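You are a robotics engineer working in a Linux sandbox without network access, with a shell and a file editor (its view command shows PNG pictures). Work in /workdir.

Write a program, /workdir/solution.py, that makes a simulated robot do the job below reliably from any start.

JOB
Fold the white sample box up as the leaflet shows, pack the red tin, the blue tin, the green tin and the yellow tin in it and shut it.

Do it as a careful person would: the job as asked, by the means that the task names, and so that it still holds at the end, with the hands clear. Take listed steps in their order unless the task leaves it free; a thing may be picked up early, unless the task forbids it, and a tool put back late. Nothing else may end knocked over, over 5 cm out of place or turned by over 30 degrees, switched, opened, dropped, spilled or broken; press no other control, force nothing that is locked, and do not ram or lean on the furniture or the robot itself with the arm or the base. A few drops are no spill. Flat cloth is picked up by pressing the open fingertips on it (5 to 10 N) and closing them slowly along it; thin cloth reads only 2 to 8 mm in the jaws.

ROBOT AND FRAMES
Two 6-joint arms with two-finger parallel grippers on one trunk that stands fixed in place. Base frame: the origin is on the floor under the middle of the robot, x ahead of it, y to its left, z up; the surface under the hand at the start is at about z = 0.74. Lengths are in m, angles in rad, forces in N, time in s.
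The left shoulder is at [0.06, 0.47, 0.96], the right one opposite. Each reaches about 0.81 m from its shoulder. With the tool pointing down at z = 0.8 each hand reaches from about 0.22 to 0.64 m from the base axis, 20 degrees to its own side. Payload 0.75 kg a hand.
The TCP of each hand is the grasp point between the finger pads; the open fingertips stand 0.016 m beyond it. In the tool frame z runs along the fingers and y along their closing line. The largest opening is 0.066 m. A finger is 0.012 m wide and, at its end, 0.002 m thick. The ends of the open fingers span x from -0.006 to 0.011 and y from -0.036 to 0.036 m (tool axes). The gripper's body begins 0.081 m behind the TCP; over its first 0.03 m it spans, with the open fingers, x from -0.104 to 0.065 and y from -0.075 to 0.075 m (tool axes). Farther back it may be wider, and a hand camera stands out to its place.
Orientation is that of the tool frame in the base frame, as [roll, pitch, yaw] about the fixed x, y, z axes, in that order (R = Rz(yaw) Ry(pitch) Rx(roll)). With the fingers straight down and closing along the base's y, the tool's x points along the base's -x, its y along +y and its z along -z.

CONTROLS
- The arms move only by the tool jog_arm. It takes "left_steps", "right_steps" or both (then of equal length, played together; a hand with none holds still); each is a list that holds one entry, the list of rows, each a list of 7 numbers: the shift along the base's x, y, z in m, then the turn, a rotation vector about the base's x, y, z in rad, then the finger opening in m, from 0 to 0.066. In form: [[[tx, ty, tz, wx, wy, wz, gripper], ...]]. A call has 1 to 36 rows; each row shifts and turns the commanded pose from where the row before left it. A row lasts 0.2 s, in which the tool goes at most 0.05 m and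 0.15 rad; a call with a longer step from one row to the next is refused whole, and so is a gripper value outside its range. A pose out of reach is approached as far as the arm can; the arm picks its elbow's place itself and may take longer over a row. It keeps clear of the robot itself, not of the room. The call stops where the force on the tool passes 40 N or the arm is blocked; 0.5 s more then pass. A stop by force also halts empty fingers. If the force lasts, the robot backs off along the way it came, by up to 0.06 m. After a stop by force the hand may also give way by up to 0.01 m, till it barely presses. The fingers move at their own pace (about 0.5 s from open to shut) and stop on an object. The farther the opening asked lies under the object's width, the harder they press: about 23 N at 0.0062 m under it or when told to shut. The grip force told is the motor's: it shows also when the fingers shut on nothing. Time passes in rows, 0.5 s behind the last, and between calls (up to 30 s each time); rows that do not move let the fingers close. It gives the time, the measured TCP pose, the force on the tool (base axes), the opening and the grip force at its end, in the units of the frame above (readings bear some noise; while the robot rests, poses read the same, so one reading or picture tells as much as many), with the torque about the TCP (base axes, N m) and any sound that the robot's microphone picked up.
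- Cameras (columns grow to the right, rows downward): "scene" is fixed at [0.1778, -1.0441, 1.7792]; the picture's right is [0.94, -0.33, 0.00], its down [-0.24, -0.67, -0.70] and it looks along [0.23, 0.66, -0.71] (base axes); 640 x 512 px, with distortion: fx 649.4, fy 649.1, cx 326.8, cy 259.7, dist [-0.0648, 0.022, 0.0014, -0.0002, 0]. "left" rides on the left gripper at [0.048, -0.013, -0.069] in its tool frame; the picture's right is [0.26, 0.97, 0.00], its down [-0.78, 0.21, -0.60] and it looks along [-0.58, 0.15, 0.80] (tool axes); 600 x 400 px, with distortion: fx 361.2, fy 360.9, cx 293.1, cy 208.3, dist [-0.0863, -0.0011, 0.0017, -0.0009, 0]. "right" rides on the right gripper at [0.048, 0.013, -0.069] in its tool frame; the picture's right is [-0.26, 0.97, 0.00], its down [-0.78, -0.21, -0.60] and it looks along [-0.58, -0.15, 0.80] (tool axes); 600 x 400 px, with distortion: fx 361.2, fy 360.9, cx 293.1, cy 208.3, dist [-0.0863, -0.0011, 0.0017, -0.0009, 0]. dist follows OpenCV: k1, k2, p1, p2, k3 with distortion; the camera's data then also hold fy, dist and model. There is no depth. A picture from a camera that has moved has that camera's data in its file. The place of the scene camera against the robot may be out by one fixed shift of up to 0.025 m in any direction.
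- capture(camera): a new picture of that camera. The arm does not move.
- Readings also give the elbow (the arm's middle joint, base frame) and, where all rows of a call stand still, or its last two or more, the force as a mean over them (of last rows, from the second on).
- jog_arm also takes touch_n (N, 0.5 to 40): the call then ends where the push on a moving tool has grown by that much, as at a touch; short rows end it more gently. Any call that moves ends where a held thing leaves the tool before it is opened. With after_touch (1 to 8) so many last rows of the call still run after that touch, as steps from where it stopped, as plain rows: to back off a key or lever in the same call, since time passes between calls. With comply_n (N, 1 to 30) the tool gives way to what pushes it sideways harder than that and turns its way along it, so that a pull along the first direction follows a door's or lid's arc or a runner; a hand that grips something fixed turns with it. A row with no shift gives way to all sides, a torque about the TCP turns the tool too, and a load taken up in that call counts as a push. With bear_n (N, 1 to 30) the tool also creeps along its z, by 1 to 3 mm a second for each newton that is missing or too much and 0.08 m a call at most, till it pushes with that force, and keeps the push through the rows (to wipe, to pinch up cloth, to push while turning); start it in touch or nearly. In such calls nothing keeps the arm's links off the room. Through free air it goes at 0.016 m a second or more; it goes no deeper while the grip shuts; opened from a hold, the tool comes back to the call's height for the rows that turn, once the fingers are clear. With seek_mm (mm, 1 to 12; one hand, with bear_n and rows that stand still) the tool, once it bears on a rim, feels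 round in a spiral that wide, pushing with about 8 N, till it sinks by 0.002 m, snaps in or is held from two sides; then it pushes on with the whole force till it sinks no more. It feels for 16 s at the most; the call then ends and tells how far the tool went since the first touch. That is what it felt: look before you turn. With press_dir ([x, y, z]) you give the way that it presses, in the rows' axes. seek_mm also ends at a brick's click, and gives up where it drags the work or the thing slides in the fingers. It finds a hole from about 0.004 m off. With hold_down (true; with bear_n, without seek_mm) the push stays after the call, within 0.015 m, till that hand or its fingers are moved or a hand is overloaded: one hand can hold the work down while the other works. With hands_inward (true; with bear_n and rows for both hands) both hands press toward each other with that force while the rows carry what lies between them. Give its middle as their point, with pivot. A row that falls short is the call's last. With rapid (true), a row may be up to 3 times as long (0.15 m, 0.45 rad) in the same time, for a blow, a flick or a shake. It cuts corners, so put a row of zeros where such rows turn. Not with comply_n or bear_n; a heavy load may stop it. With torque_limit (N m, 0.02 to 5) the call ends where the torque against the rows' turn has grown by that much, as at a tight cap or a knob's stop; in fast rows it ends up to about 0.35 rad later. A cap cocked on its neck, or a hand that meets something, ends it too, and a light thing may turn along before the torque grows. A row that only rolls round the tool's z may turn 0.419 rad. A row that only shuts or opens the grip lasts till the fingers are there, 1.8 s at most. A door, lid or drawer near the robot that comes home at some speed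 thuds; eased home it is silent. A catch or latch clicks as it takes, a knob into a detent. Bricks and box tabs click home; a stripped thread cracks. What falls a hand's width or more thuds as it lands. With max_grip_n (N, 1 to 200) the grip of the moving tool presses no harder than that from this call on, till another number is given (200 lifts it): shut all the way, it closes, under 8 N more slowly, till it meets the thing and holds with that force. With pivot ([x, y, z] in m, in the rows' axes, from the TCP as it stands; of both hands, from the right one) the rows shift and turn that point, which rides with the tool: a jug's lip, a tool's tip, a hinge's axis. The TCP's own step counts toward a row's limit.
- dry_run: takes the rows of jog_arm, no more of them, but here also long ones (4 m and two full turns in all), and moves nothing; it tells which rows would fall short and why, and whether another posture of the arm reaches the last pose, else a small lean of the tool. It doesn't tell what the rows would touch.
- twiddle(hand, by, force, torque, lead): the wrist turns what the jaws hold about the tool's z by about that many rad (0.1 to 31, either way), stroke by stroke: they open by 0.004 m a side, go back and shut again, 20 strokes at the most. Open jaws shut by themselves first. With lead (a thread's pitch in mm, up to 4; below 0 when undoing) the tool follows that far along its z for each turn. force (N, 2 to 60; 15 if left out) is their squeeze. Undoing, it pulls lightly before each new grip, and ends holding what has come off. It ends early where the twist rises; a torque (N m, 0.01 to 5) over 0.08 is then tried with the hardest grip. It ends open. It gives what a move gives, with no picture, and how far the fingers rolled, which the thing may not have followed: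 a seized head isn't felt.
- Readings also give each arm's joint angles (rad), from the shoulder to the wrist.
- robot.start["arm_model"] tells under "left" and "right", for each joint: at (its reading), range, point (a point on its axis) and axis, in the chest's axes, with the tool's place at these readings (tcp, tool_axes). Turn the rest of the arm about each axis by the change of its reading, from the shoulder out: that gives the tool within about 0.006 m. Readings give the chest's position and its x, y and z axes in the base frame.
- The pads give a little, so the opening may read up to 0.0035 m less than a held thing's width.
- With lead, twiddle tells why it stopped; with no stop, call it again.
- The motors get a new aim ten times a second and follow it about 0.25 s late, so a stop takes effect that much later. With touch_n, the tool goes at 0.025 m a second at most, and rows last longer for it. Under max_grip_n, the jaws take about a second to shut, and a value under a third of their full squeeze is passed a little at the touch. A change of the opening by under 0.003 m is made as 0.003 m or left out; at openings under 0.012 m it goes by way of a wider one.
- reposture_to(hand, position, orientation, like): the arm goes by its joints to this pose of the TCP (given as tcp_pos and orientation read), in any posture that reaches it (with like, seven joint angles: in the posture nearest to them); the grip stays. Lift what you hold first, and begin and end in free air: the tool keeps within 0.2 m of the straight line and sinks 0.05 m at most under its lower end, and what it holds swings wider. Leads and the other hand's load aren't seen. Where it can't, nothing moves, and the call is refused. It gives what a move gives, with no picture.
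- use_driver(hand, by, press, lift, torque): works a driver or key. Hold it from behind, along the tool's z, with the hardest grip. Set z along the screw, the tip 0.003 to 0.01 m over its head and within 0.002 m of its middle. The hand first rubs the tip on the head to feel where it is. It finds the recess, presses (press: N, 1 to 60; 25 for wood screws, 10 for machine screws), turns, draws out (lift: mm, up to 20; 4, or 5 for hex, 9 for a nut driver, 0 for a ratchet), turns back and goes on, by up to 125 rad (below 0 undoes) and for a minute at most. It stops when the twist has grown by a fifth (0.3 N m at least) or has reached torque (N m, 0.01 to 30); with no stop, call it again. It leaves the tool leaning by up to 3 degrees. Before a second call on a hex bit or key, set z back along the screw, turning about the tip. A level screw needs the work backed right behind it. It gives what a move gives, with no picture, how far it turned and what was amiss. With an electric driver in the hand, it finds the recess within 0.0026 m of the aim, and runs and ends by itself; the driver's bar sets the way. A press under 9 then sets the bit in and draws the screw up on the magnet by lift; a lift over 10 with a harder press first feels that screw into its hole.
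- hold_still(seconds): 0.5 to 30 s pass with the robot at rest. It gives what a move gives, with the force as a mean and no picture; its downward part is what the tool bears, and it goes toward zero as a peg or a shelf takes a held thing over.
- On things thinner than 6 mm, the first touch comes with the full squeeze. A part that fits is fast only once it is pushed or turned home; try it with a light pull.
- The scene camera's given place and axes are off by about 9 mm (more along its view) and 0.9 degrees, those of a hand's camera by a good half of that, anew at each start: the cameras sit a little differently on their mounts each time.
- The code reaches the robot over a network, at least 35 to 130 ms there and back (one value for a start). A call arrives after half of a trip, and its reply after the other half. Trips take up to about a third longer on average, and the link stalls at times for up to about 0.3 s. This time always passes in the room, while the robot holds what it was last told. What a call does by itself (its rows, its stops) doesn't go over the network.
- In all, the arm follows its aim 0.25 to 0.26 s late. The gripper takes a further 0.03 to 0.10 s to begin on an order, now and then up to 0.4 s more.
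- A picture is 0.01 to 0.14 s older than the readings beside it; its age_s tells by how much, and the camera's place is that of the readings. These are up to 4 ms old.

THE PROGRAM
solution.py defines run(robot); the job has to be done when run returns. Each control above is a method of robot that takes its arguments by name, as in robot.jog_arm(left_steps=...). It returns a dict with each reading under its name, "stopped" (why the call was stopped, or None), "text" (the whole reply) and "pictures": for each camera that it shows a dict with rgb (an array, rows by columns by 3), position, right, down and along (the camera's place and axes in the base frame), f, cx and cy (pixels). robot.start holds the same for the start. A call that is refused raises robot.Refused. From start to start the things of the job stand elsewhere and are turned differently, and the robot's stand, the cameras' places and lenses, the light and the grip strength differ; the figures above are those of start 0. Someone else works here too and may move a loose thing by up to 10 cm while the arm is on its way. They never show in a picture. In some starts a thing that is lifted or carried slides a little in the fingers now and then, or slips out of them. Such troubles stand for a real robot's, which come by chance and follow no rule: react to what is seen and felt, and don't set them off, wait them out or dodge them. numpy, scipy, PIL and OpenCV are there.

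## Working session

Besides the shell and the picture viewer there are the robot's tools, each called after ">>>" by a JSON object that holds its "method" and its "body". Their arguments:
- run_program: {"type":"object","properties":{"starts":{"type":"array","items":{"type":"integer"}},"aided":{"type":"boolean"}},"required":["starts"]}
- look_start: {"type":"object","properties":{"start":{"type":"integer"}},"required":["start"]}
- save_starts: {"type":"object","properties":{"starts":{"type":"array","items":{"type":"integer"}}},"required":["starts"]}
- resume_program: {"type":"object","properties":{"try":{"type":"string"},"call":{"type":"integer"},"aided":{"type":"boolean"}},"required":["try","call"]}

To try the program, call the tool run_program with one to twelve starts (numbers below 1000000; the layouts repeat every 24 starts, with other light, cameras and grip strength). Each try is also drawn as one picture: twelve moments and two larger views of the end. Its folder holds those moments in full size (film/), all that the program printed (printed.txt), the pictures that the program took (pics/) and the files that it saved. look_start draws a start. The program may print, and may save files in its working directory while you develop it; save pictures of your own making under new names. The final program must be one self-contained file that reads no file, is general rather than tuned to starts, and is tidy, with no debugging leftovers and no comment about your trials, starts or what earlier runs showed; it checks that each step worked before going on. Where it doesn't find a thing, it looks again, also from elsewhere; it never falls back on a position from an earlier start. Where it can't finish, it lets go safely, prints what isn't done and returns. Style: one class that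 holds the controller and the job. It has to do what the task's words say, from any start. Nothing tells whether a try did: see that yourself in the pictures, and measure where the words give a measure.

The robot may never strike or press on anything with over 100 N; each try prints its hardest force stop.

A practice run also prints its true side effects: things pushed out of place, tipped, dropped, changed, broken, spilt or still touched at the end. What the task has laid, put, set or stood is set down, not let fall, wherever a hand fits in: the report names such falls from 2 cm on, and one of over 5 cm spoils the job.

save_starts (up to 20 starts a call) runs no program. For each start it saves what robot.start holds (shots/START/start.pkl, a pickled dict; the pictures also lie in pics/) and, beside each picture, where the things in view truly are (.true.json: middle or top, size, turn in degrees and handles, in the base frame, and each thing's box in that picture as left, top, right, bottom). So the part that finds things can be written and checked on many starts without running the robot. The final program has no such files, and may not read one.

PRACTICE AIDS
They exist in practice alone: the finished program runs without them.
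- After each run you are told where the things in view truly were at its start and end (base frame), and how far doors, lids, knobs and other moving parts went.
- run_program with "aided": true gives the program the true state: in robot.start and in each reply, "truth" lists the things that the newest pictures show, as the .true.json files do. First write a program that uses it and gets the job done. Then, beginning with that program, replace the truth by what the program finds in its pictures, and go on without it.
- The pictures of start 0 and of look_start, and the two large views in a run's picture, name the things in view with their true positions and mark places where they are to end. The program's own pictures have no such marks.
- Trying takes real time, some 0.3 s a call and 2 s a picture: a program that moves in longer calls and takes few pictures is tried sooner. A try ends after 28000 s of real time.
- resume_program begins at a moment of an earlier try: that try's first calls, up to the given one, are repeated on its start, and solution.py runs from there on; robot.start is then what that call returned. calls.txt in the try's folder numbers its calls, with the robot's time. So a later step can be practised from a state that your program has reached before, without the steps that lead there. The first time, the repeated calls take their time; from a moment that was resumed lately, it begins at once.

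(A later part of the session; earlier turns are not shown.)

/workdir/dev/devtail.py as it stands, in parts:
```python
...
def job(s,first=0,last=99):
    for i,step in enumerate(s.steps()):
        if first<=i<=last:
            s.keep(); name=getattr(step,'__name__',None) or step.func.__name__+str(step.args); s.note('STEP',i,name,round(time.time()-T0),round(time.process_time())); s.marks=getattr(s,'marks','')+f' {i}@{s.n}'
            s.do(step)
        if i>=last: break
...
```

```bash
cd /workdir; cat > dev/xa.py <<'E'
def exp(s):
    global CHEAT,MAXSTOP; CHEAT=True; MAXSTOP=6
    job(s)
E
cat dev/core.py dev/plan.py
```

```text
"""Folds the white sample box, packs the four tins in it and shuts it."""
import contextlib
import functools
import itertools
import re

import cv2
import numpy as np
from scipy.optimize import least_squares
from scipy.spatial.transform import Rotation

HANDS = ("left", "right")
OTHER = {"left": "right", "right": "left"}
SIDE = {"left": 1, "right": -1}
X, Y, Z = np.eye(3)
TABLE = 0.74
OPEN = 0.066
ROW = 0.2
HOLD = 15  # N with which a hand holds the box down
BENCH = (0.392, -0.005)  # where both hands reach every part of the box

# The arm: links, joint ranges, the hand camera's mount and the middle of the fingertips (tool axes).
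SHOULDER = {hand: np.array([0.06, 0.47 * SIDE[hand], 0.96]) for hand in HANDS}
UPPER_ARM = np.array([0.05955, 0.0, 0.3])
FOREARM = 0.3
WRIST_TO_TCP = 0.19974
JOINT_LOW = np.array([-3.0, -1.7, 0.27, -2.9, 0.25, -3.0])
JOINT_HIGH = np.array([3.0, 1.21, 3.0, 2.9, 2.17, 3.0])
BENT = 0.6  # the elbow's angle from which the arm is well clear of its full stretch
SOFTNESS = np.array([0.37, 0.31, 0.16, 0.7, 0.7, 0.5])  # degrees per N m
CAMERA_PLACE = {hand: np.array([0.0477, -0.0126 * SIDE[hand], -0.0692]) for hand in HANDS}
CAMERA_TURN = {"left": np.radians([-31.15, -23.98, 72.48]), "right": np.radians([-25.67, -33.36, 100.85])}
TIP = np.array([0.004, 0.0, 0.0151])
CORNER = 0.0047
# The hand's body as blocks (middle, half size) from the fingertips: rail, camera bar and wrist.
BODY = np.array([[[-0.002, 0, -0.105], [0.018, 0.072, 0.017]],
                 [[-0.025, 0, -0.122], [0.087, 0.024, 0.03]],
                 [[-0.004, 0, -0.185], [0.033, 0.036, 0.065]]])
# Spread of an arm's unknowns: joint zeros, its foot's shift and lean, its camera's shift and turn.
ARM_SPREAD = np.r_[[0.03] * 6, [0.005] * 3, [0.004] * 2, [0.006] * 3, [0.008] * 3]

# The blank in mm, as it lies flat: x runs to its right side, y to the lid. Each panel has a parent,
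# a point on its crease, the crease's axis and the right half (or right one of a pair) of its outline.
CARD = 0.003
BLANK = (
    ("floor", None, (0, 0), (1, 0), [(91.5, -81.5), (91.5, 81.5)]),
    ("side*", "floor", (91.5, 0), (0, -1), [(91.5, -78.3), (130.8, -78.3), (130.8, 78.3), (91.5, 78.3)]),
    ("front ear*", "side*", (0, -78.3), (-1, 0),
     [(94.7, -127.5), (118.6, -127.5), (128.9, -108.5), (128.9, -78.3), (94.7, -78.3)]),
    ("back ear*", "side*", (0, 78.3), (1, 0), [(94.5, 78.3), (128.5, 78.3), (128.5, 104), (118.4, 124), (94.5, 124)]),
    ("front", "floor", (0, -81.5), (-1, 0), [(91.5, -120.5), (91.5, -81.5)]),
    ("rim", "front", (0, -120.5), (-1, 0), [(87.3, -127.5), (87.3, -120.5)]),
    ("inner", "rim", (0, -127.5), (-1, 0), [(85, -163), (87.3, -127.5)]),
    ("back", "floor", (0, 81.5), (1, 0), [(91.5, 81.5), (91.5, 120.5)]),
    ("lid", "back", (0, 120.5), (1, 0), [(87.2, 120.5), (87.2, 271), (80, 274)]),
    ("wing*", "lid", (87.2, 0), (0, -1),
     [(87.2, 126), (94.5, 128.2), (101.5, 134), (109, 144), (117.3, 160), (117.3, 253), (87.2, 265)]),
    ("flap", "lid", (0, 274), (1, 0), [(80, 274), (71, 300.5)]),
)
TAB = [(33, -163), (34, -166), (65, -166), (66, -163)]
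SLOT = [(32, -72.5), (68, -72.5), (68, -76.5), (32, -76.5)]
FRONT = ("front", "rim", "inner")
LOCKED = {"front": 89, "rim": 82, "inner": 97} | {f"{name} {which}": 90 for name in ("side", "front ear") for which in HANDS}
# Creases that are searched for together in the pictures: least and greatest angle and step in degrees.
CREASE_SEARCHES = (*({f"side {which}": (-4, 130, 2)} for which in HANDS),
                   *({f"{end} ear {which}": (-80, 130, 2)} for end in ("front", "back") for which in HANDS),
                   {"front": (0, 96, 3), "rim": (2, 82, 20), "inner": (-10, 98, 4)},
                   {"back": (0, 93, 3), "lid": (-6, 102, 1.5)},
                   *({name: (-20, 140, 2)} for name in ("wing left", "wing right", "flap")))

# Each tin's hue, the hue's reach, its least saturation and its place in the box in mm.
TINS = {"red": (0, 16, 0.42, (-40, 31)), "blue": (222, 22, 0.5, (40, 31)),
        "green": (138, 28, 0.35, (-40, -25)), "yellow": (45, 12, 0.6, (40, -25))}
ROUND = 0.8  # share of its circle that a tin fills when it shows whole
TIN_LID, TIN_GRIP, CARRY = TABLE + 0.018, TABLE + 0.0095, TABLE + 0.056


class Unfinished(Exception):
    """A step could not be done."""


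class Stopped(Unfinished):
    """The robot stopped a move."""


class Hemmed(Unfinished):
    """A hand has no room for a move."""


class BoxPacker:
    """The controller and the job."""

    def __init__(self, robot):
        self.robot = robot
        self.reading = robot.start
        self.calibration = {hand: np.zeros(len(ARM_SPREAD)) for hand in HANDS}
        self.aim = {hand: self.joints(hand) for hand in HANDS}
        self.goal = {hand: self.joints(hand) for hand in HANDS}
        self.way = {hand: np.ones(6) for hand in HANDS}
        self.remainder = {hand: np.zeros(6) for hand in HANDS}
        self.astray, self.touched = (), ()
        self.carrying, self.clicks = False, 0
        self.tins, self.bench = {}, np.array(BENCH)
        self.grip = {hand: OPEN for hand in HANDS}
        self.force = {hand: np.zeros(3) for hand in HANDS}
        self.effort = dict.fromkeys(HANDS, 1.0)
        self.leaflet_foot = 0.6
        self.build_blank()
        self.box_place = np.array([0.0, 0.0, TABLE + CARD / 2])
        self.box_axes = np.eye(3)
        self.fold = np.zeros(len(self.names))

    # ------------------------------------------------------------------ kinematics

    @staticmethod
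    def turn(vector):
        """Matrix of a rotation vector."""
        x, y, z = vector
        angle = np.sqrt(x * x + y * y + z * z) + 1e-12
        cross = np.array([[0, -z, y], [z, 0, -x], [-y, x, 0]]) / angle
        return np.eye(3) + np.sin(angle) * cross + (1 - np.cos(angle)) * cross @ cross

    @staticmethod
    def turn_vector(matrix):
        return Rotation.from_matrix(matrix).as_rotvec()

    @staticmethod
    def unit(vector):
        return np.asarray(vector, float) / (np.linalg.norm(vector, axis=-1, keepdims=True) + 1e-12)

    def pointing(self, azimuth, tilt, roll=0.0):
        """Tool axes with the fingers tilted from straight down toward an azimuth (degrees)."""
        azimuth, tilt, roll = np.radians([azimuth, tilt, roll])
        return self.turn(Z * azimuth) @ self.turn(Y * (np.pi - tilt)) @ self.turn(Z * roll)

    def tool_axes(self, along, closing):
        """Tool axes with the fingers along one way and closing as nearly as can be along another."""
        across = self.unit(np.cross(closing, along))
        return np.column_stack([across, np.cross(self.unit(along), across), self.unit(along)])

    def links(self, hand, q):
        """Elbow, wrist, TCP, tool axes and joint axes for the joint angles q."""
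        frames = [np.eye(3)]
        for axis, angle in zip((Z, Y, Y, Z, Y, Z), q):
            frames.append(frames[-1] @ self.turn(axis * angle))
        elbow = SHOULDER[hand] + frames[2] @ UPPER_ARM
        wrist = elbow + frames[3][:, 2] * FOREARM
        axes = np.array([frame[:, column] for frame, column in zip(frames, (2, 1, 1, 2, 1, 2))])
        return elbow, wrist, wrist + frames[6][:, 2] * WRIST_TO_TCP, frames[6], axes

    def solve(self, hand, tcp, axes):
        """Joint angles for a TCP pose; out of reach, the elbow's angle lies under its range."""
        wrist = tcp - WRIST_TO_TCP * axes[:, 2] - SHOULDER[hand]
        upper, crank = np.linalg.norm(UPPER_ARM), np.arctan2(UPPER_ARM[0], UPPER_ARM[2])
        cosine = (wrist @ wrist - upper ** 2 - FOREARM ** 2) / (2 * upper * FOREARM)
        bend = np.arccos(np.clip(cosine, -1, 1))
        waist = np.arctan2(wrist[1], wrist[0])
        shoulder = (np.arctan2(np.hypot(*wrist[:2]), wrist[2]) - crank
                    - np.arctan2(FOREARM * np.sin(bend), upper + FOREARM * np.cos(bend)))
        rest = (self.turn(Z * waist) @ self.turn(Y * (shoulder + bend + crank))).T @ axes
        return np.array([waist, shoulder, bend + crank - max(cosine - 1, 0), np.arctan2(rest[1, 2], rest[0, 2]),
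                         np.arccos(np.clip(rest[2, 2], -1, 1)), np.arctan2(rest[2, 1], -rest[2, 0])])

    def joints(self, hand):
        """Joint angles as read; the TCP reading tells them more finely than the encoders do."""
        axes = Rotation.from_euler("xyz", self.reading[hand + "_orientation"]).as_matrix()
        return self.solve(hand, np.array(self.reading[hand + "_tcp_pos"]), axes)

    def tip(self, hand, q=None, calibration=None):
        """True place and axes of the fingertips for read joint angles."""
        c = self.calibration[hand] if calibration is None else calibration
        _, _, tcp, axes, _ = self.links(hand, (self.joints(hand) if q is None else q) + c[:6])
        lean = self.turn([c[9], c[10], 0])
        return SHOULDER[hand] + c[6:9] + lean @ (tcp + axes @ TIP - SHOULDER[hand]), lean @ axes

    def joints_for(self, hand, place, axes):
        """The joint readings at which the fingertips truly have this pose."""
        c = self.calibration[hand]
        back = self.turn([c[9], c[10], 0]).T
        tcp = SHOULDER[hand] + back @ (place - axes @ TIP - SHOULDER[hand] - c[6:9])
        return self.solve(hand, tcp, back @ axes) - c[:6]

    def camera(self, hand, q=None, calibration=None):
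        """True place and axes (right, down, along) of a hand's camera."""
        c = self.calibration[hand] if calibration is None else calibration
        place, axes = self.tip(hand, q, c)
        return (place + axes @ (CAMERA_PLACE[hand] + c[11:14] - TIP),
                axes @ self.turn(c[14:17]) @ self.turn(CAMERA_TURN[hand]))

    @staticmethod
    def joint_room(q):
        """How far the joints are from the ends of their ranges; negative beyond them."""
        return min(np.min(q - JOINT_LOW), np.min(JOINT_HIGH - q))

    # ------------------------------------------------------------------ motion

    def call(self, name, **arguments):
        reply = getattr(self.robot, name)(**arguments)
        if "left_tcp_pos" in reply:
            self.reading = reply
        self.clicks += str(reply.get("heard")).count("click")
        return reply

    def lead(self, hand, q, way, force):
        """How far the joints' aims must lead them against weight and friction, and to bear on things."""
        elbow, wrist, tcp, axes, joint_axes = self.links(hand, q)
        shoulder = SHOULDER[hand]
        pivots = np.array([shoulder, shoulder, elbow, wrist, wrist, wrist])
        load = np.zeros(6)
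        for mass, place, bearers in ((0.79, shoulder + 0.85 * (elbow - shoulder), 2),
                                     (0.73, elbow + 0.62 * (wrist - elbow), 3),
                                     (0.71, wrist + axes @ [-0.02, 0, 0.1], 6)):
            arm = place - pivots
            load[:bearers] += 9.81 * mass * (arm[:, 0] * joint_axes[:, 1] - arm[:, 1] * joint_axes[:, 0])[:bearers]
        sag = load * [0, 0.19, 0.09, 0.7, 0.7, 0.5]
        sag -= np.cross(joint_axes, tcp + axes @ TIP - pivots) @ force * SOFTNESS
        friction = np.abs(load) * [0, 0.10, 0, 0, 0, 0] + [0.17, 0.25, 0.4, 0.15, 0.25, 0.2]
        return np.radians(way * friction - sag)

    def drive(self, tracks, rest=0, **options):
        """Plays tracks of (joint angles, opening, force), one row each, with sag and friction allowed for."""
        tracks = {hand: [(self.goal[hand], self.grip[hand], self.force[hand])] for hand in self.astray} | tracks
        count = max(len(track) for track in tracks.values()) + rest
        aims = [{} for _ in range(count)]
        for hand, track in tracks.items():
            extreme = self.goal[hand]
            for aim, (q, grip, force) in zip(aims, track + track[-1:] * count):
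                change = (q - extreme) * self.way[hand]
                self.way[hand] = np.where(change < -0.0012, -self.way[hand], self.way[hand])
                extreme = np.where((change > 0) | (change < -0.0012), q, extreme)
                lead = self.lead(hand, q, self.way[hand], self.effort[hand] * force)
                aim[hand] = np.clip(q + lead, JOINT_LOW - 0.05, JOINT_HIGH + 0.005), grip
            self.goal[hand], self.grip[hand], self.force[hand] = track[-1]
        self.play(aims, options)

    def play(self, aims, options):
        """Sends the arms through their aims; goes on after a stop that only says that card left the fingers."""
        self.astray = ()
        while aims:
            rows, sent, sources = {hand: [] for hand in aims[0]}, dict(self.aim), []
            for number, aim in enumerate(aims):
                for step in self.steps_to(aim, sent)[:36 - len(sources)]:
                    for hand, q in step.items():
                        rows[hand].append(self.rounded(hand, self.row(hand, sent[hand], q)) + [float(aim[hand][1])])
                    sent.update(step)
                    sources.append(number)
            reply = self.call("jog_arm", **{hand + "_steps": [rows[hand]] for hand in rows}, **options)
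            stop = reply["stopped"] or next((key for key in reply if "out of reach" in key), None)
            if not stop:
                self.aim = sent
                whole = all(np.allclose(sent[hand], q) for hand, (q, _) in aims[sources[-1]].items())
                aims = aims[sources[-1] + whole:]
                continue
            before = dict(self.aim)
            for hand in HANDS:
                self.take_over(hand)
            row = re.search(r"in row (\d+)", reply["text"])
            if self.carrying or "held thing" not in stop or not row:
                self.astray = HANDS
                for hand in rows:
                    spared = f"({OTHER[hand]} hand)" in stop
                    self.effort[hand] *= 1 if spared else 0.85
                    if spared and self.force[hand][2] == -HOLD:
                        self.force[hand] = -HOLD * Z
                    else:
                        self.goal[hand], self.force[hand] = self.joints(hand), 0 * Z
                raise Stopped(stop)
            aims = [{hand: (before[hand], self.grip[hand]) for hand in HANDS} | aim
                    for aim in aims[sources[int(row.group(1)) - 1]:]]

    def take_over(self, hand):
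        """Sets the arm's aim so that it stays where it stands, and the aim is known."""
        q = np.clip(self.joints(hand), JOINT_LOW, JOINT_HIGH)
        self.aim[hand] = q + self.lead(hand, q, 0, 0 * Z)
        _, _, tcp, axes, _ = self.links(hand, self.aim[hand])
        try:
            self.call("reposture_to", hand=hand, position=tcp.tolist(), like=self.reading[hand + "_joint angles"],
                      orientation=Rotation.from_matrix(axes).as_euler("xyz").tolist())
        except self.robot.Refused:
            self.aim[hand] = q

    def steps_to(self, aim, start):
        """The way to an aim in as few equal steps as the rows' limits allow."""
        for parts in itertools.count(1):
            steps = [{hand: start[hand] + (q - start[hand]) * k / parts for hand, (q, _) in aim.items()}
                     for k in range(parts + 1)]
            rows = [self.row(hand, a[hand], b[hand]) for a, b in zip(steps, steps[1:]) for hand in aim]
            if np.all(np.linalg.norm(np.reshape(rows, (-1, 2, 3)), axis=2) < [0.049, 0.148]):
                return steps[1:]

    def row(self, hand, start, end):
        (here, here_axes), (there, there_axes) = (self.links(hand, q)[2:4] for q in (start, end))
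        return np.r_[there - here, self.turn_vector(there_axes @ here_axes.T)]

    def rounded(self, hand, row):
        """A row as finely as the robot takes it; what is rounded off is added to the next one."""
        exact = row + self.remainder[hand]
        self.remainder[hand] = exact - exact.round(4)
        return exact.round(4).tolist()

    def line(self, hand, poses, step):
        """Track along straight lines through poses of (place, axes[, opening[, force]])."""
        last, track = (*self.tip(hand, self.goal[hand]), self.grip[hand], self.force[hand]), []
        for pose in poses:
            pose = tuple(pose) + last[len(pose):]
            shift, twist, push = pose[0] - last[0], self.turn_vector(pose[1] @ last[1].T), pose[3] - last[3]
            count = int(np.max(np.linalg.norm([shift, twist, push], axis=1) / [step, min(20 * step, 0.13), 6])) + 1
            for share in np.arange(1, count + 1) / count:
                q = self.joints_for(hand, last[0] + share * shift, self.turn(share * twist) @ last[1])
                track.append((q, pose[2], last[3] + share * push))
            last = pose
        return track

    def move(self, hand, *poses, step=0.006, **options):
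        """Moves the fingertips in straight lines; step is the way per row."""
        self.drive({hand: self.line(hand, poses, step)}, **options)

    def press(self, hand, force):
        """Changes the force with which a hand bears on what it touches."""
        self.move(hand, (*self.tip(hand, self.goal[hand]), self.grip[hand], force))

    def swing(self, hand, stations, grip):
        """Track through joint-angle stations in free air, slowing toward the end."""
        q, track = self.goal[hand], []
        for station in stations:
            way = np.linalg.norm(self.tip(hand, station)[0] - self.tip(hand, q)[0])
            count = int(max(way / 0.035, np.abs(station - q).max() / 0.125)) + 1
            track += [(q + (station - q) * k / count, grip, 0 * Z) for k in range(1, count + 1)]
            q = station
        before = track[-2][0] if len(track) > 1 else self.goal[hand]
        return track[:-1] + [(before + (q - before) * share, grip, 0 * Z) for share in (0.6, 0.9, 1.0)]

    # ------------------------------------------------------------------ keeping clear

    def hand_distance(self, points, pose, opening):
        """Least distances of points from a hand's fingers and from its body."""
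        local = (points - pose[0]) @ pose[1]
        x, y, back = np.abs(local[:, 0]), np.abs(local[:, 1]) - opening / 2, -local[:, 2]
        fingers = np.max([-back, back - 0.09, 0.936 * (x - 0.005 - 0.377 * back), x - 0.03,
                          0.92 * (y - 0.002 - 0.42 * back), y - 0.028, -y], axis=0)
        beyond = np.abs(local[:, None] - BODY[:, 0]) - BODY[:, 1]
        body = np.linalg.norm(np.maximum(beyond, 0), axis=2) + np.minimum(beyond.max(2), 0)
        return fingers.min(), body.min()

    @staticmethod
    def hand_points(pose, opening):
        """Points spread over a hand's fingers and over its body."""
        fingers = [[a * (0.005 + 0.377 * back), b * (opening / 2 + 0.002 + 0.4 * back), -back]
                   for back in (0, 0.02, 0.04, 0.065) for a in (-1, 1) for b in (-1, 1)]
        grid = np.stack(np.meshgrid(np.linspace(-1, 1, 5), np.linspace(-1, 1, 5), (-1, 0, 1)), -1).reshape(-1, 1, 3)
        body = (BODY[:, 0] + grid * BODY[:, 1]).reshape(-1, 3)
        return pose[0] + fingers @ pose[1].T, pose[0] + body @ pose[1].T

    def card_points(self, moving=None):
        """Points on the box's edges and faces, but for a panel that is being moved and those that it carries."""
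        origins, axes = self.panels()
        keep = ~self.carries[self.names.index(moving), self.card_panel] if moving else slice(None)
        panel = self.card_panel[keep]
        return origins[panel] + np.einsum("nij,nj->ni", axes[panel], self.card_point[keep])

    def arm_gap(self, q, grip):
        """Distance between the two arms, for joint angles and openings by hand."""
        poses = {hand: self.tip(hand, q[hand]) for hand in HANDS}
        forearms = {hand: np.linspace(*self.links(hand, q[hand])[:2], 9) for hand in HANDS}
        gaps = [np.linalg.norm(forearms["left"][:, None] - forearms["right"], axis=2).min() - 0.08]
        for hand, other in OTHER.items():
            points = np.vstack(self.hand_points(poses[other], grip[other]))
            gaps += [*self.hand_distance(points, poses[hand], grip[hand]),
                     min(self.hand_distance(forearms[other], poses[hand], grip[hand])) - 0.04]
        return min(gaps)

    def room_gap(self, points):
        """Distance of points from the table, the cloths around the work, the robot's stand and the leaflet."""
        x, y, z = points.T
        cloths = np.maximum(np.minimum(0.32 - np.abs(y), np.maximum(0.57 - x, -0.17 - y)), z - 0.79)
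        return min((z - TABLE).min(), cloths.min(), np.maximum(x - 0.178, z - 0.86).min(),
                   np.max([0.82 * (self.leaflet_foot - x + 0.7 * (z - TABLE)), y + 0.12, z - 1.01], axis=0).min())

    def free_gap(self, hand, q, grip, card):
        """How far a hand that is on its way stays from all else."""
        pose = self.tip(hand, q)
        other = OTHER[hand]
        return min(*self.hand_distance(card, pose, grip), self.room_gap(np.vstack(self.hand_points(pose, grip))),
                   self.arm_gap({hand: q, other: self.joints(other)}, {hand: grip, other: self.grip[other]}) - 0.005)

    def ease(self, hand, place, axes, grip, card):
        """The least room, in m, that the joints and the hand's body have at a pose for work."""
        q, other = self.joints_for(hand, place, axes), OTHER[hand]
        room = 0.15 * self.joint_room(q)
        if room < 0:
            return room
        return min(room, self.room_gap(self.hand_points((place, axes), grip)[1]),
                   self.hand_distance(card, (place, axes), grip)[1],
                   self.arm_gap({hand: q, other: self.joints(other)}, {hand: grip, other: self.grip[other]}))

    def around(self, azimuth, tilt, spread=(40, 15)):
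        """Tool axes near a wish (degrees, in the box's axes), the nearest first."""
        steps = [np.arange(-(reach // size), reach // size + 1) * size for reach, size in zip(spread, (10, 5))]
        changes = sorted(itertools.product(*steps), key=lambda change: np.hypot(change[0] / 10, change[1] / 5))
        return [self.turn(Z * self.box_yaw()) @ self.pointing(azimuth + a, tilt + t) for a, t in changes]

    def choose(self, hand, wishes, path, moving=None, enough=0.012):
        """The first of the wished tool axes, or its half turn, that leaves the hand room all along path(axes)."""
        card, best = self.card_points(moving), (0.0, None)
        for wish in wishes:
            for axes in (wish, wish * [-1, -1, 1]):
                room = np.inf
                for pose in path(axes):
                    room = min(room, self.ease(hand, *pose[:3], card))
                    if room <= best[0]:
                        break
                else:
                    best = (room, axes)
            if best[0] > enough:
                break
        if best[1] is None:
            raise Hemmed(f"the {hand} hand has no room for its work")
        return best[1]

    def route(self, hand, end, grip):
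        """Joint-angle stations of a free way to the joint angles end."""
        start, card, wide = self.goal[hand], self.card_points(), max(grip, self.grip[hand])

        def raised(q, height, back):
            place, axes = self.tip(hand, q)
            place, outward = place + max(height - place[2], 0) * Z, self.unit((place - SHOULDER[hand]) * [1, 1, 0])
            for nearer in np.arange(back, back + 0.15, 0.005):
                up = self.joints_for(hand, place - nearer * outward, axes)
                if up[2] > min(q[2], BENT) - 0.05:
                    break
            return np.clip(up, JOINT_LOW, JOINT_HIGH)

        enough = min(0.025, *(self.free_gap(hand, q, wide, card) - 0.003 for q in (start, end)))
        best = (-np.inf, None)
        for height, back in ((0.82, 0), (0.87, 0), (0.87, 0.08), (0.93, 0), (0.93, 0.16), (1.0, 0.05), (1.02, 0.2)):
            stations = [raised(start, height, 0), raised(start, height, back), raised(end, height, back),
                        raised(end, height, 0), end]
            gap = min(self.free_gap(hand, q, wide, card) for a, b in zip([start] + stations, stations)
                      for q in np.linspace(a, b, int(np.abs((b - a) * [3, 3, 2, 1, 1, 0.7]).max() / 0.1) + 2)[1:])
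            if gap > best[0]:
                best = (gap, stations)
            if gap >= enough:
                break
        if best[0] < min(enough, 0.003):
            raise Hemmed(f"no free way for the {hand} hand")
        return [b for a, b in zip([start] + best[1], best[1]) if np.abs(b - a).max() > 1e-4] or [end]

    def travel(self, hand, place, axes, grip=None):
        """Takes a hand through free air to a pose."""
        grip = self.grip[hand] if grip is None else grip
        end = self.joints_for(hand, place, axes)
        if self.joint_room(end) < -0.02:
            raise Hemmed(f"a place is out of the {hand} hand's reach")
        self.drive({hand: self.swing(hand, self.route(hand, end, grip), grip)}, rest=1)

    def park(self, hand):
        """Lets go of the box, and takes the hand out of the other one's way."""
        if self.force[hand].any():
            self.lift_off(hand, 0.07)
        place = np.array([0.33, 0.38 * SIDE[hand], 1.02])
        if np.linalg.norm(self.tip(hand)[0] - place) > 0.03:
            self.travel(hand, place, self.pointing(-20 * SIDE[hand], 10), OPEN)

    def clear(self):
        for hand in sorted(HANDS, key=lambda hand: (self.force[hand].any(), -SIDE[hand] * self.tip(hand)[0][1])):
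            self.park(hand)
```

```bash
cd /workdir; cat dev/job.py; cat dev/build.py dev/f.sh dev/q.sh dev/lab.py dev/show.py dev/ed.py
```

```text
    # ------------------------------------------------------------------ getting ready

    def viewpoint(self, hand, target, axes, distance):
        """Place of the fingertips at which the camera has a target in the free part of its picture."""
        ray = self.turn(CAMERA_TURN[hand]) @ self.unit([0, -0.18, 1])
        return target - axes @ (CAMERA_PLACE[hand] - TIP + distance * ray)

    def point_camera(self, hand, target, azimuth, slant, distance):
        """Has a camera look at a target toward an azimuth, slanting from straight down (degrees)."""
        to_tool = self.tool_axes(self.turn(CAMERA_TURN[hand]) @ [0, -0.1, 1], Y).T

        def path(sight):
            axes = sight @ to_tool
            return [(target - distance * sight[:, 2] - axes @ (CAMERA_PLACE[hand] - TIP), axes, OPEN)]

        wishes = [self.pointing(azimuth, slant, roll) for roll in (0, 20, -20, 40, -40, 65, -65, 90)]
        self.travel(hand, *path(self.choose(hand, wishes, path, None, 0.03))[0])

    def sights(self, hand, panels):
        """Targets (mm from the box's middle), azimuths, slants and distances from which a hand sees some panels."""
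        lid, side = self.angle("back") + self.angle("lid"), SIDE[hand]
        if hand == "left" and ("lid" in panels or lid > 15):
            target = (0, np.interp(lid, [100, 170], [110, 20]), 70)
            ways = (-10, 30, 0.34), (-90, 5, 0.35), (-45, 35, 0.36), (-25, 20, 0.39)
        else:
            x, y, _ = self.in_box(self.card_points()[self.card_panel == self.names.index(panels[0])].mean(0))
            target = (0.6 * x, np.clip(0.5 * y + 35 * side, -55, 55), 20)
            ways = (-90 * side, 28, 0.27), (-55 * side, 30, 0.28), (-110 * side, 38, 0.27), (-60 * side, 15, 0.38)
        return [(target, *way) for way in ways]

    def look(self, hand, panels=("floor",), sights=None):
        """Fits the box to what a hand's camera shows of it; what was touched is looked at from two places."""
        views = []
        for target, azimuth, slant, distance in sights or self.sights(hand, panels):
            with contextlib.suppress(Hemmed):
                self.point_camera(hand, self.at(*target), azimuth + np.degrees(self.box_yaw()), slant, distance)
                views = [*views[-1:], self.snap(hand)]
                if len(views) > bool(self.touched) and self.recognise(views):
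                    self.touched = ()
                    return
        raise Unfinished("the box was not recognised")

    def watch(self):
        """Looks at the box with the left hand, from where that is out of the right one's way."""
        ways = (-25, 30, 0.4), (-45, 25, 0.42), (-10, 35, 0.38), (-35, 35, 0.44)
        self.look("left", sights=[((0, 0, 20), *way) for way in ways])

    def look_for_blank(self):
        """Returns a view from high up in which the flat blank was found."""
        box = self.box_place, self.box_axes
        for hand, target in (("left", (0.46, 0.06)), ("right", (0.42, 0.0)), ("left", (0.36, 0.2)),
                             ("right", (0.4, -0.15)), ("left", (0.55, 0.1))):
            self.park(OTHER[hand])
            axes = self.pointing(-50 * SIDE[hand], 0)
            self.travel(hand, self.viewpoint(hand, np.array([*target, TABLE]), axes, 0.38), axes, OPEN)
            view = self.snap(hand)
            if self.sight_blank(view, 180):
                return view
            self.box_place, self.box_axes = box
        raise Unfinished("the flat box was not found")

    def survey_poses(self, hand, count, seed):
        """Poses, as unlike one another as can be, from which the camera sees much of the blank."""
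        random = np.random.default_rng(seed)
        card, poses = self.card_points(), []
        for _ in range(4000):
            azimuth, tilt, roll, distance = random.uniform([-90, -5, -180, 0.2], [90, 45, 180, 0.29])
            axes = self.pointing(azimuth - 50 * SIDE[hand], tilt, roll)
            place = self.viewpoint(hand, self.at(0, random.uniform(-50, 110), 0), axes, distance)
            q = self.joints_for(hand, place, axes)
            if (self.joint_room(q) > 0.12 and place[2] > 0.83 and self.camera(hand, q)[1][2] @ [0, -0.18, 1] < -0.7
                    and self.free_gap(hand, q, OPEN, card) > 0.05):
                poses.append((place, axes, q))
            if len(poses) == 120:
                break
        chosen = poses[:1]
        while 0 < len(chosen) < count:
            chosen.append(max(poses, key=lambda a: min(np.linalg.norm((a[2] - b[2]) * [3, 2, 1, 1, 1, 0.5])
                                                       for b in chosen)))
        return sorted(chosen, key=lambda pose: pose[2][5])

    def survey(self, count):
        """Finds the blank and, from so many views of it by each camera, where the hands truly are."""
        for attempt in range(3):
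            views = [self.look_for_blank()]
            for hand in HANDS:
                self.park(OTHER[hand])
                for place, axes, _ in self.survey_poses(hand, count + attempt, attempt):
                    self.travel(hand, place, axes)
                    views.append(self.snap(hand))
            if self.calibrate(views):
                return
        raise Unfinished("the arms could not be calibrated on the flat box")

    def get_ready(self):
        for hand in HANDS:
            self.take_over(hand)
        self.clear()
        self.survey(6)

    def lay_out(self):
        """Finds the tins, and from them the leaflet beyond and a working place for the box beside them."""
        for colour in TINS:
            if colour not in self.tins:
                self.find_tin(colour)
        x, y = np.transpose(list(self.tins.values()))
        self.leaflet_foot = max(x.max(), np.median(x) + 0.117) + 0.075
        self.bench = np.array([BENCH[0], np.clip(y[np.argsort(np.abs(x - BENCH[0]))[:2]].max() + 0.24, BENCH[1], 0.03)])

    def bring_blank(self):
        """Brings the blank to its working place, where it lies flat on the bare table, and calibrates on it anew."""
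        self.place_box("left", 0.009)
        self.free_blank()
        self.survey(9)
import sys,glob,pickle,base64,zlib,os
D=os.path.dirname(os.path.abspath(__file__))+'/'
PARTS=['core.py','plan.py','see.py','job.py','fold.py','pack.py']
def source(): return ''.join(open(D+p).read() for p in PARTS)
def rundir(run,start='*'): return sorted(glob.glob(f'/workdir/runs/{int(run):03d}_start{start}'))[0]
if __name__=='__main__':
    state=''
    if len(sys.argv)>2:
        st=pickle.load(open(rundir(sys.argv[2],sys.argv[3])+'/states.pkl','rb'))[int(sys.argv[4])]
        state=base64.b64encode(zlib.compress(pickle.dumps(st))).decode()
    src=source()+open(D+'devtail.py').read()+open(D+sys.argv[1]+'.py').read()+f'STATE={state!r}\n'
    compile(src,'solution.py','exec'); open('/workdir/solution.py','w').write(src)
#!/bin/bash
python3 /workdir/dev/fake.py "$@" 2>&1 | grep -e why -e Unf -e '!!' -e Error -e ==
#!/bin/bash
# q.sh RUN START LO HI [names to drop]
grep -v -e '<travel' -e snap -e take_over -e ': fit' -e ': left' -e ': right' /workdir/runs/$(printf %03d $1)_start$2/notes.txt | awk -F: "\$1>=$3 && \$1<=$4" | sed -E "s/ (${5:-zz})\??=-?[0-9]+//g; s/ [a-zA-Z]+\??=-?[12]\b//g; s/ t0//" | cut -c1-${6:-150}
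import sys,pickle,numpy as np,cv2
sys.path.insert(0,'/workdir/dev')
import build
from vis import mosaic
STATE=''
exec(compile(build.source()+open(build.D+'devtail.py').read(),'/workdir/solution.py','exec'))
def getlog(run,start='*'): return pickle.load(open(build.rundir(run,start)+'/log.pkl','rb'))
def getstates(run,start='*'): return pickle.load(open(build.rundir(run,start)+'/states.pkl','rb'))
def getdev(run,n,start='*'):
    st=getstates(run,start)[n]
    class R: start=st['reading']
    s=Dev(R); s.__dict__.update(st); return s
def pics(run,start='*',lo=0,hi=9999,cams=None):
    out=[]
    for n,(name,k,r) in getlog(run,start).items():
        if name=='capture' and lo<=n<=hi and (not cams or k['camera'][0] in cams):
            im=r['pictures'][k['camera']]['rgb']; im=getrgb(run,start,n,k['camera']) if im is None else im.copy(); cv2.putText(im,f"{n} {k['camera']}",(5,20),0,0.7,(255,0,0),2); out.append(im)
    return out


import functools,glob,os
@functools.lru_cache(64)
def picfiles(run,start='*'):
    caps=[n for n,(name,k,r) in getlog(run,start).items() if name=='capture']
    fs=sorted(glob.glob(build.rundir(run,start)+'/pics/*.png'),key=lambda f:int(os.path.basename(f).split('_')[0]))
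    return dict(zip(caps,fs[-len(caps):]))
def getrgb(run,start,n,cam):
    f=picfiles(run,start)[n]; assert cam in os.path.basename(f)
    return cv2.imread(f)[...,::-1].copy()
_L=functools.lru_cache(16)(getlog); _S=functools.lru_cache(16)(getstates)
def devat(run,start,n):
    st=copy.deepcopy(_S(run,start)[n])
    class R: start=st['reading']
    s=Dev(R); s.__dict__.update(st); return s
def viewat(s,run,start,n):
    name,k,r=_L(run,start)[n]; h=k['camera']; s.reading=_S(run,start)[n]['reading']
    return s.make_view(h,dict(r['pictures'][h],rgb=getrgb(run,start,n,h)))
import sys; sys.path.insert(0,'/workdir/dev')
from lab import *
a=sys.argv[1:]
run,_,st=a[0].partition('_')
P=pics(run,st or '*',int(a[1]) if len(a)>1 else 0,int(a[2]) if len(a)>2 else 9999,a[3] if len(a)>3 else None)
n=int(a[4]) if len(a)>4 else 3
mosaic(P,min(n,len(P)),'/workdir/v/a.png',float(a[5]) if len(a)>5 else 1)
def sub(p,a,b,new):
    p='/workdir/dev/'+p+'.py'; t=open(p).read(); i=t.index(a); j=t.index(b,i) if b else len(t); open(p,'w').write(t[:i]+new+t[j:])
def rep(p,a,b):
    p='/workdir/dev/'+p+'.py'; t=open(p).read(); assert t.count(a)==1,(a,t.count(a)); open(p,'w').write(t.replace(a,b))
```

```bash
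cd /workdir; sed -n 1,300p dev/fold.py
```

```text
    # ------------------------------------------------------------------ handling the box

    @staticmethod
    def finger_at(point, axes, toward, opening=OPEN):
        """The pose that has one fingertip at a point and the other one toward a direction from it."""
        return point + axes[:, 1] * np.sign(axes[:, 1] @ toward) * opening / 2, axes, opening

    def corner_at(self, point, axes, toward, opening=OPEN):
        """The pose that has the lower corner of one fingertip at a point."""
        return self.finger_at(point + CORNER * axes[:, 0] * np.sign(axes[2, 0]), axes, toward, opening)

    @staticmethod
    def shifted(pose, shift):
        return pose[0] + shift, *pose[1:3], 0 * Z

    @staticmethod
    def dwell(pose, seconds):
        return [pose] * round(seconds / ROW)

    def work(self, hand, poses, step=0.006, **options):
        """Moves one hand while the other one, if it holds the box down, bears against its pushes."""
        holder = OTHER[hand]
        tracks = {hand: self.line(hand, poses, step)}
        if self.force[holder][2] == -HOLD:
            tracks[holder] = [(self.goal[holder], self.grip[holder], -HOLD * Z - force * [0.7, 0.7, 0])
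                              for _, _, force in tracks[hand]]
        self.drive(tracks, **options)

    def perform(self, hand, wishes, path, step=0.006, moving=None):
        """Goes to the start of path(axes) and along it, with the first wished axes that suit; returns them."""
        axes = self.choose(hand, wishes, path, moving)
        poses = path(axes)
        self.travel(hand, *poses[0][:3])
        self.work(hand, poses[1:], step)
        return axes

    def lift_off(self, hand, height=0.05):
        place, axes = self.tip(hand, self.goal[hand])
        self.move(hand, (place, axes, self.grip[hand], 0 * Z), (place + 0.006 * Z, axes), (place + height * Z, axes),
                  step=0.012)

    def back_off(self, first):
        """After a stop, lets go of the card and draws the hands back along their fingers, but for one that holds."""
        for hand in (first, OTHER[first]):
            place, axes = self.tip(hand)
            near = self.free_gap(hand, self.joints(hand), self.grip[hand], self.card_points()) < 0.02
            if near and not self.force[hand].any():
                opening = min(self.reading[hand + "_grip_width"] + 0.012 * (hand == first), OPEN)
                with contextlib.suppress(Stopped):
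                    self.move(hand, *self.dwell((place, axes, max(opening, 0), 0 * Z), 0.6),
                              (place - 0.04 * axes[:, 2] + 0.01 * Z, axes))

    def dragging(self, places, axes):
        """Poses that come down on the card with the shut fingers, drag it through some places and rise again."""
        pulls = 3.5 * self.unit(np.gradient(places, axis=0))
        first, last = (places[0], axes, 0, -7 * Z), (places[-1], axes, 0, -7 * Z)
        return [self.shifted(first, 0.06 * Z), self.shifted(first, 0.006 * Z), self.shifted(first, 0),
                *self.dwell(first, 0.6), *((place, axes, 0, pull - 7 * Z) for place, pull in zip(places, pulls)),
                *self.dwell(last, 0.6), self.shifted(last, 0), self.shifted(last, 0.06 * Z)]

    def reaching(self, hand, place, tilt):
        """Tool axes that lean away from a hand's shoulder toward a place, the best first."""
        x, y, _ = place - SHOULDER[hand]
        return self.around(np.degrees(np.arctan2(y, x) - self.box_yaw()), tilt, (30, 20))

    def slide_blank(self):
        """Drags the blank under the fingertips, by both its ends, to its working place."""
        middle, yaw = self.at(0, 0, 2), self.box_yaw()
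        shift = np.r_[self.bench - middle[:2], 0]
        shares = np.linspace(0, 1, int((np.linalg.norm(shift) + 0.25 * abs(yaw)) / 0.005) + 4)
        corners = [self.on("inner", (x, -166, -1.5)) for x in (-85, 85)]
        flat = all(z < TABLE + 0.009 and y > self.bench[1] - 0.2 for _, y, z in corners)
        tracks = {}
        self.park("left")
        for hand, y in (("right", -142 if flat else -20), ("left", 260)):
            places = [middle + shift * [share, min(1.5 * share, 1), 0]
                      + self.turn(-Z * yaw * share) @ (self.at(0, y, 2) - middle) for share in shares]
            path = functools.partial(self.dragging, np.array(places))
            poses = path(self.choose(hand, self.reaching(hand, np.mean(places, axis=0), 25), path))
            self.travel(hand, *poses[0][:3])
            tracks[hand] = self.line(hand, poses[1:], 0.01)
        self.drive(tracks)

    def slide_tray(self):
        """Draws the box by its locked front wall to its working place."""
        place, back = self.at(0, -78, 24), self.turn(-Z * self.box_yaw())
        end = np.r_[self.bench, self.box_place[2]] + back @ (place - self.box_place)

        def path(axes):
            return [(place + 0.04 * Z, axes, 0.035), (place, axes, 0.035), *self.dwell((place, axes, 0.006), 1),
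                    *self.dwell((end, back @ axes, 0.006), 0.6), *self.dwell((end, back @ axes, 0.035), 1),
                    (end + 0.04 * Z, back @ axes, 0.035)]

        self.park("left")
        self.perform("right", self.around(0, 10, (0, 10)), path)

    def in_place(self, allowed):
        return np.abs(self.box_place[:2] - self.bench).max() < allowed and abs(self.box_yaw()) < 7 * allowed

    def place_box(self, hand, allowed=0.014):
        """Looks at the box, and slides it to its working place, square to the robot, if it is not there."""
        for more in (0, 0, 0.003, 0.006, 0.01, 0.015):
            self.park(OTHER[hand])
            self.look(hand)
            if self.in_place(allowed + more):
                return
            try:
                self.slide_tray() if self.front_rolled() else self.slide_blank()
                self.box_place, self.box_axes = np.r_[self.bench, TABLE + CARD / 2], np.eye(3)
            except Stopped:
                self.back_off("right")
        raise Unfinished("the box could not be slid to where both hands reach it")

    def holds(self, hand, x, y):
        miss = np.abs(self.tip(hand)[0] - self.at(x, y, 5))
        return self.force[hand].any() and np.all(miss < [0.015, 0.015, 0.008]) and abs(self.box_yaw()) < 0.18

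    def hold(self, hand, x, y):
        """Holds the box's floor down with the shut fingers."""
        if self.holds(hand, x, y):
            return
        if self.force[OTHER[hand]].any():
            self.clear()
        self.park(OTHER[hand])
        if self.force[hand].any():
            self.lift_off(hand, 0.07)
        self.place_box(hand)
        self.park(OTHER[hand])
        place = self.at(x, y, 2)
        self.perform(hand, self.around(-80 * SIDE[hand], 40),
                     lambda axes: [(place + height * Z, axes, 0) for height in (0.06, 0.006, 0.002, 0)], 0.01)
        self.press(hand, -HOLD * Z)

    def pull_cloth(self, hand, place):
        """Pinches the cloth beside the blank and pulls it away, the harder the longer it sticks."""
        def path(axes):
            pinch = [(place, axes, opening, -5 * Z) for opening in np.linspace(OPEN, 0, 8)]
            return [self.shifted(pinch[0], 0.07 * (X + Z)), self.shifted(pinch[0], 0.05 * Z),
                    self.shifted(pinch[0], 0.008 * Z), *self.dwell(pinch[0], 0.6), *pinch, *self.dwell(pinch[-1], 1),
                    self.shifted(pinch[-1], 0.006 * Z)]

        axes = self.perform(hand, self.around(-20 * SIDE[hand], 45, (20, 15)), path, 0.008)
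        for number, pull in enumerate(np.linspace(4, 16, 14)):
            x = self.tip(hand)[0][0]
            if x < place[0] + 0.06:
                aim = np.array([x + 0.01, place[1] + 0.008 * (-1) ** number, TABLE + 0.012])
                self.work(hand, self.dwell((aim, axes, 0, pull * (X + 0.25 * Z)), 0.6))
        here = self.tip(hand)[0]
        self.work(hand, [*self.dwell((here, axes, OPEN, 0 * Z), 1), (here + 0.07 * Z, axes)])

    def free_blank(self):
        """Pulls a cloth that lies on the blank's far edge, or under it, back to its own side of the table."""
        for _ in range(7):
            self.park("right")
            self.look("left")
            views = []
            for y, azimuth in ((150, -10), (50, -35), (-40, -50)):
                self.point_camera("left", self.at(130, y, 0), azimuth, 25, 0.3)
                views.append(self.snap("left"))
            cloth, apart = self.find_cloth(views)
            bare = cloth[apart > 0.016]
            if np.sum(apart < 0.012) < 3 or not len(bare):
                return
            nearest = np.argsort(np.linalg.norm(bare - cloth[apart.argmin()], axis=1))[:20]
            x, y, _ = self.in_box(bare[nearest].mean(0))
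            hand = "left" if y > -10 else "right"
            try:
                self.hold(OTHER[hand], -50, np.clip(y, -50, 50))
                self.look(hand)
                self.pull_cloth(hand, self.at(x, y, 2))
            except Stopped:
                self.back_off(hand)
            self.clear()

    def achieve(self, what, hand, spot, panels, plan, *arguments, tries=6):
        """With the box held down at a spot, looks at it and does to some panels what plan() names, till that is None.

        A move that has to be repeated is made with more force, and one that was stopped with less.
        """
        self.effort, last = dict.fromkeys(HANDS, 1.0), None
        for attempt in range(tries + 1):
            try:
                self.hold(OTHER[hand], *spot)
                self.look(hand, panels)
                action = plan()
                if action is None:
                    return
                if attempt < tries and self.holds(OTHER[hand], *spot):
                    self.effort[hand] *= 1.12 if action == last else 1
                    self.touched, last = panels, action
                    action(hand, *arguments)
            except Stopped:
                last = None
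                self.back_off(hand)
        raise Unfinished(what)

    # ------------------------------------------------------------------ sides and ears

    def side_wishes(self, hand, sign, tilt=30):
        lean = self.turn(self.box_axes[:, 1] * np.radians(6 * sign))
        return [lean @ axes for axes in self.around(-90 * SIDE[hand], tilt, (0, 10))]

    def pry_side(self, hand, name, sign):
        """Lifts a flat side by the grip of a fingertip's corner on its edge."""
        inward = -sign * self.box_axes[:, 0]

        def pose(axes, depth, angle, push=0, lift=0):
            point = self.on(name, (sign * (130.8 - depth), -48, -1.5), angle)
            return *self.corner_at(point, axes, inward), self.panel_axes(name, angle) @ [-sign * push, 0, lift]

        def path(axes):
            first, last = pose(axes, -6, 0), pose(axes, 0, 50)
            return [self.shifted(first, 0.02 * Z), *self.dwell(first, 0.6), pose(axes, -4, 0, 0, -3),
                    *self.dwell(pose(axes, 1, 0, 11, -4), 1.2), *self.dwell(pose(axes, 1, 8, 11, 4), 0.8),
                    *(pose(axes, 1, *stage) for stage in ((20, 11, 5.5), (35, 10, 6.5), (50, 9, 7))),
                    *self.dwell(pose(axes, 1, 55, 7, 7), 1), last, self.shifted(last, 0.008 * Z - 0.025 * inward)]

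        self.perform(hand, self.side_wishes(hand, sign, 40), path, 0.003)
        self.expect({name: 22})

    def sweep_side(self, hand, name, sign):
        """Sweeps a side that is off the table past upright with the inside of a finger."""
        inward, now = -sign * self.box_axes[:, 0], self.angle(name)

        def pose(axes, angle, push=0):
            point = self.on(name, (sign * 130.8, -45, -1.5), angle) - 0.012 * Z
            if angle > 90:
                point = self.on(name, (sign * 118.8, -45, -1.5), angle)
            point[2] = max(point[2], TABLE + 0.001)
            return *self.finger_at(point, axes, inward), push * self.face(name, max(angle, 60))

        def path(axes):
            first = pose(axes, now)
            return [self.shifted(first, 0.03 * Z - 0.009 * inward),
                    *self.dwell(self.shifted(first, -0.009 * inward), 0.6), first,
                    *(pose(axes, angle, 5) for angle in np.linspace(now, 125, 10)), *self.dwell(pose(axes, 125, 5), 1),
                    pose(axes, 90), pose(axes, 50), self.shifted(pose(axes, 50), 0.035 * Z)]

        self.perform(hand, self.side_wishes(hand, sign), path, 0.005)
        self.expect({name: 65})

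    def crease_side(self, hand, name, sign):
        """Presses a side nearly flat onto the floor, so that it springs back to upright."""
        inward, now = -sign * self.box_axes[:, 0], self.angle(name)

        def pose(axes, angle, push=0, off=0):
            point = self.on(name, (sign * 121, -45, -1.5), angle) - off * inward
            return *self.corner_at(point, axes, inward, 0.02 + off), push * self.face(name, angle)

        def path(axes):
            first, last = pose(axes, now, 0, 0.012), pose(axes, 85, 0, 0.008)
            return [self.shifted(first, 0.03 * Z), first, pose(axes, max(now, 90), 2),
                    pose(axes, 120, 4), *(pose(axes, *stage) for stage in np.linspace((135, 5), (160, 12), 25)),
                    *self.dwell(pose(axes, 160, 12), 5), pose(axes, 135), pose(axes, 100), pose(axes, 85), last,
                    self.shifted(last, 0.03 * Z)]

        ears = name.replace("side", "front ear"), name.replace("side", "back ear")
        self.touched += ears
        self.perform(hand, self.side_wishes(hand, sign), path, 0.005)
        self.expect({name: 90} | dict.fromkeys(ears, -40))

    def lift_side(self, which):
        name = "side " + which
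        self.achieve(f"the {which} side does not come off the table", "right", (0, -35), (name,),
                     lambda: self.pry_side if self.angle(name) < 11 else None, name, -SIDE[which])

    def fold_side(self, which):
        name = "side " + which

        def plan():
            return self.sweep_side if self.angle(name) < 50 else self.crease_side if self.angle(name) < 84 else None

        self.achieve(f"the {which} side is not upright", "right", (0, -3), (name,), plan, name, -SIDE[which])

    def turn_ear(self, hand, name, side):
        """Pinches an ear from above and turns it well past square."""
        x, y = np.sign(self.outlines[self.names.index(name)].mean(0))
        first = max(self.angle(name), -10)

        def pose(axes, ear, wall, opening=0.001):
            return (self.on(name, (x * 119, y * 105, 0), {name: ear, side: wall}),
                    axes @ self.turn(-Z * np.radians(x * y * max(ear, -10))), opening)

        def path(axes):
            start, end = pose(axes, self.angle(name), self.angle(side), 0.04), pose(axes, 85, 90, 0.03)
            return [self.shifted(start, 0.03 * Z), *self.dwell(start, 0.4),
                    *self.dwell(pose(axes, first, self.angle(side)), 0.8),
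                    *(pose(axes, ear, 84) for ear in np.linspace(first, 148, 9)[1:]),
                    *self.dwell(pose(axes, 148, 84), 4), pose(axes, 125, 85), pose(axes, 105, 86), pose(axes, 85, 90),
                    *self.dwell(end, 0.8), self.shifted(end, 0.03 * Z)]

        away = self.unit((self.on(name, (x * 119, y * 78, 0)) - SHOULDER[hand]) * [1, 1, 0])
        self.perform(hand, [self.tool_axes(lean * away - Z, self.box_axes[:, 0]) for lean in (0, 0.05, 0.1, 0.15)], path)
        self.expect({name: 85})

    def fold_ear(self, end, which):
        name, side = f"{end} ear {which}", "side " + which
        hand, spot = ("right", (30, 62)) if end == "front" else ("left", (30, -58))
        self.achieve(f"the {which} {end} ear is not folded in", hand, spot, (name, side),
```

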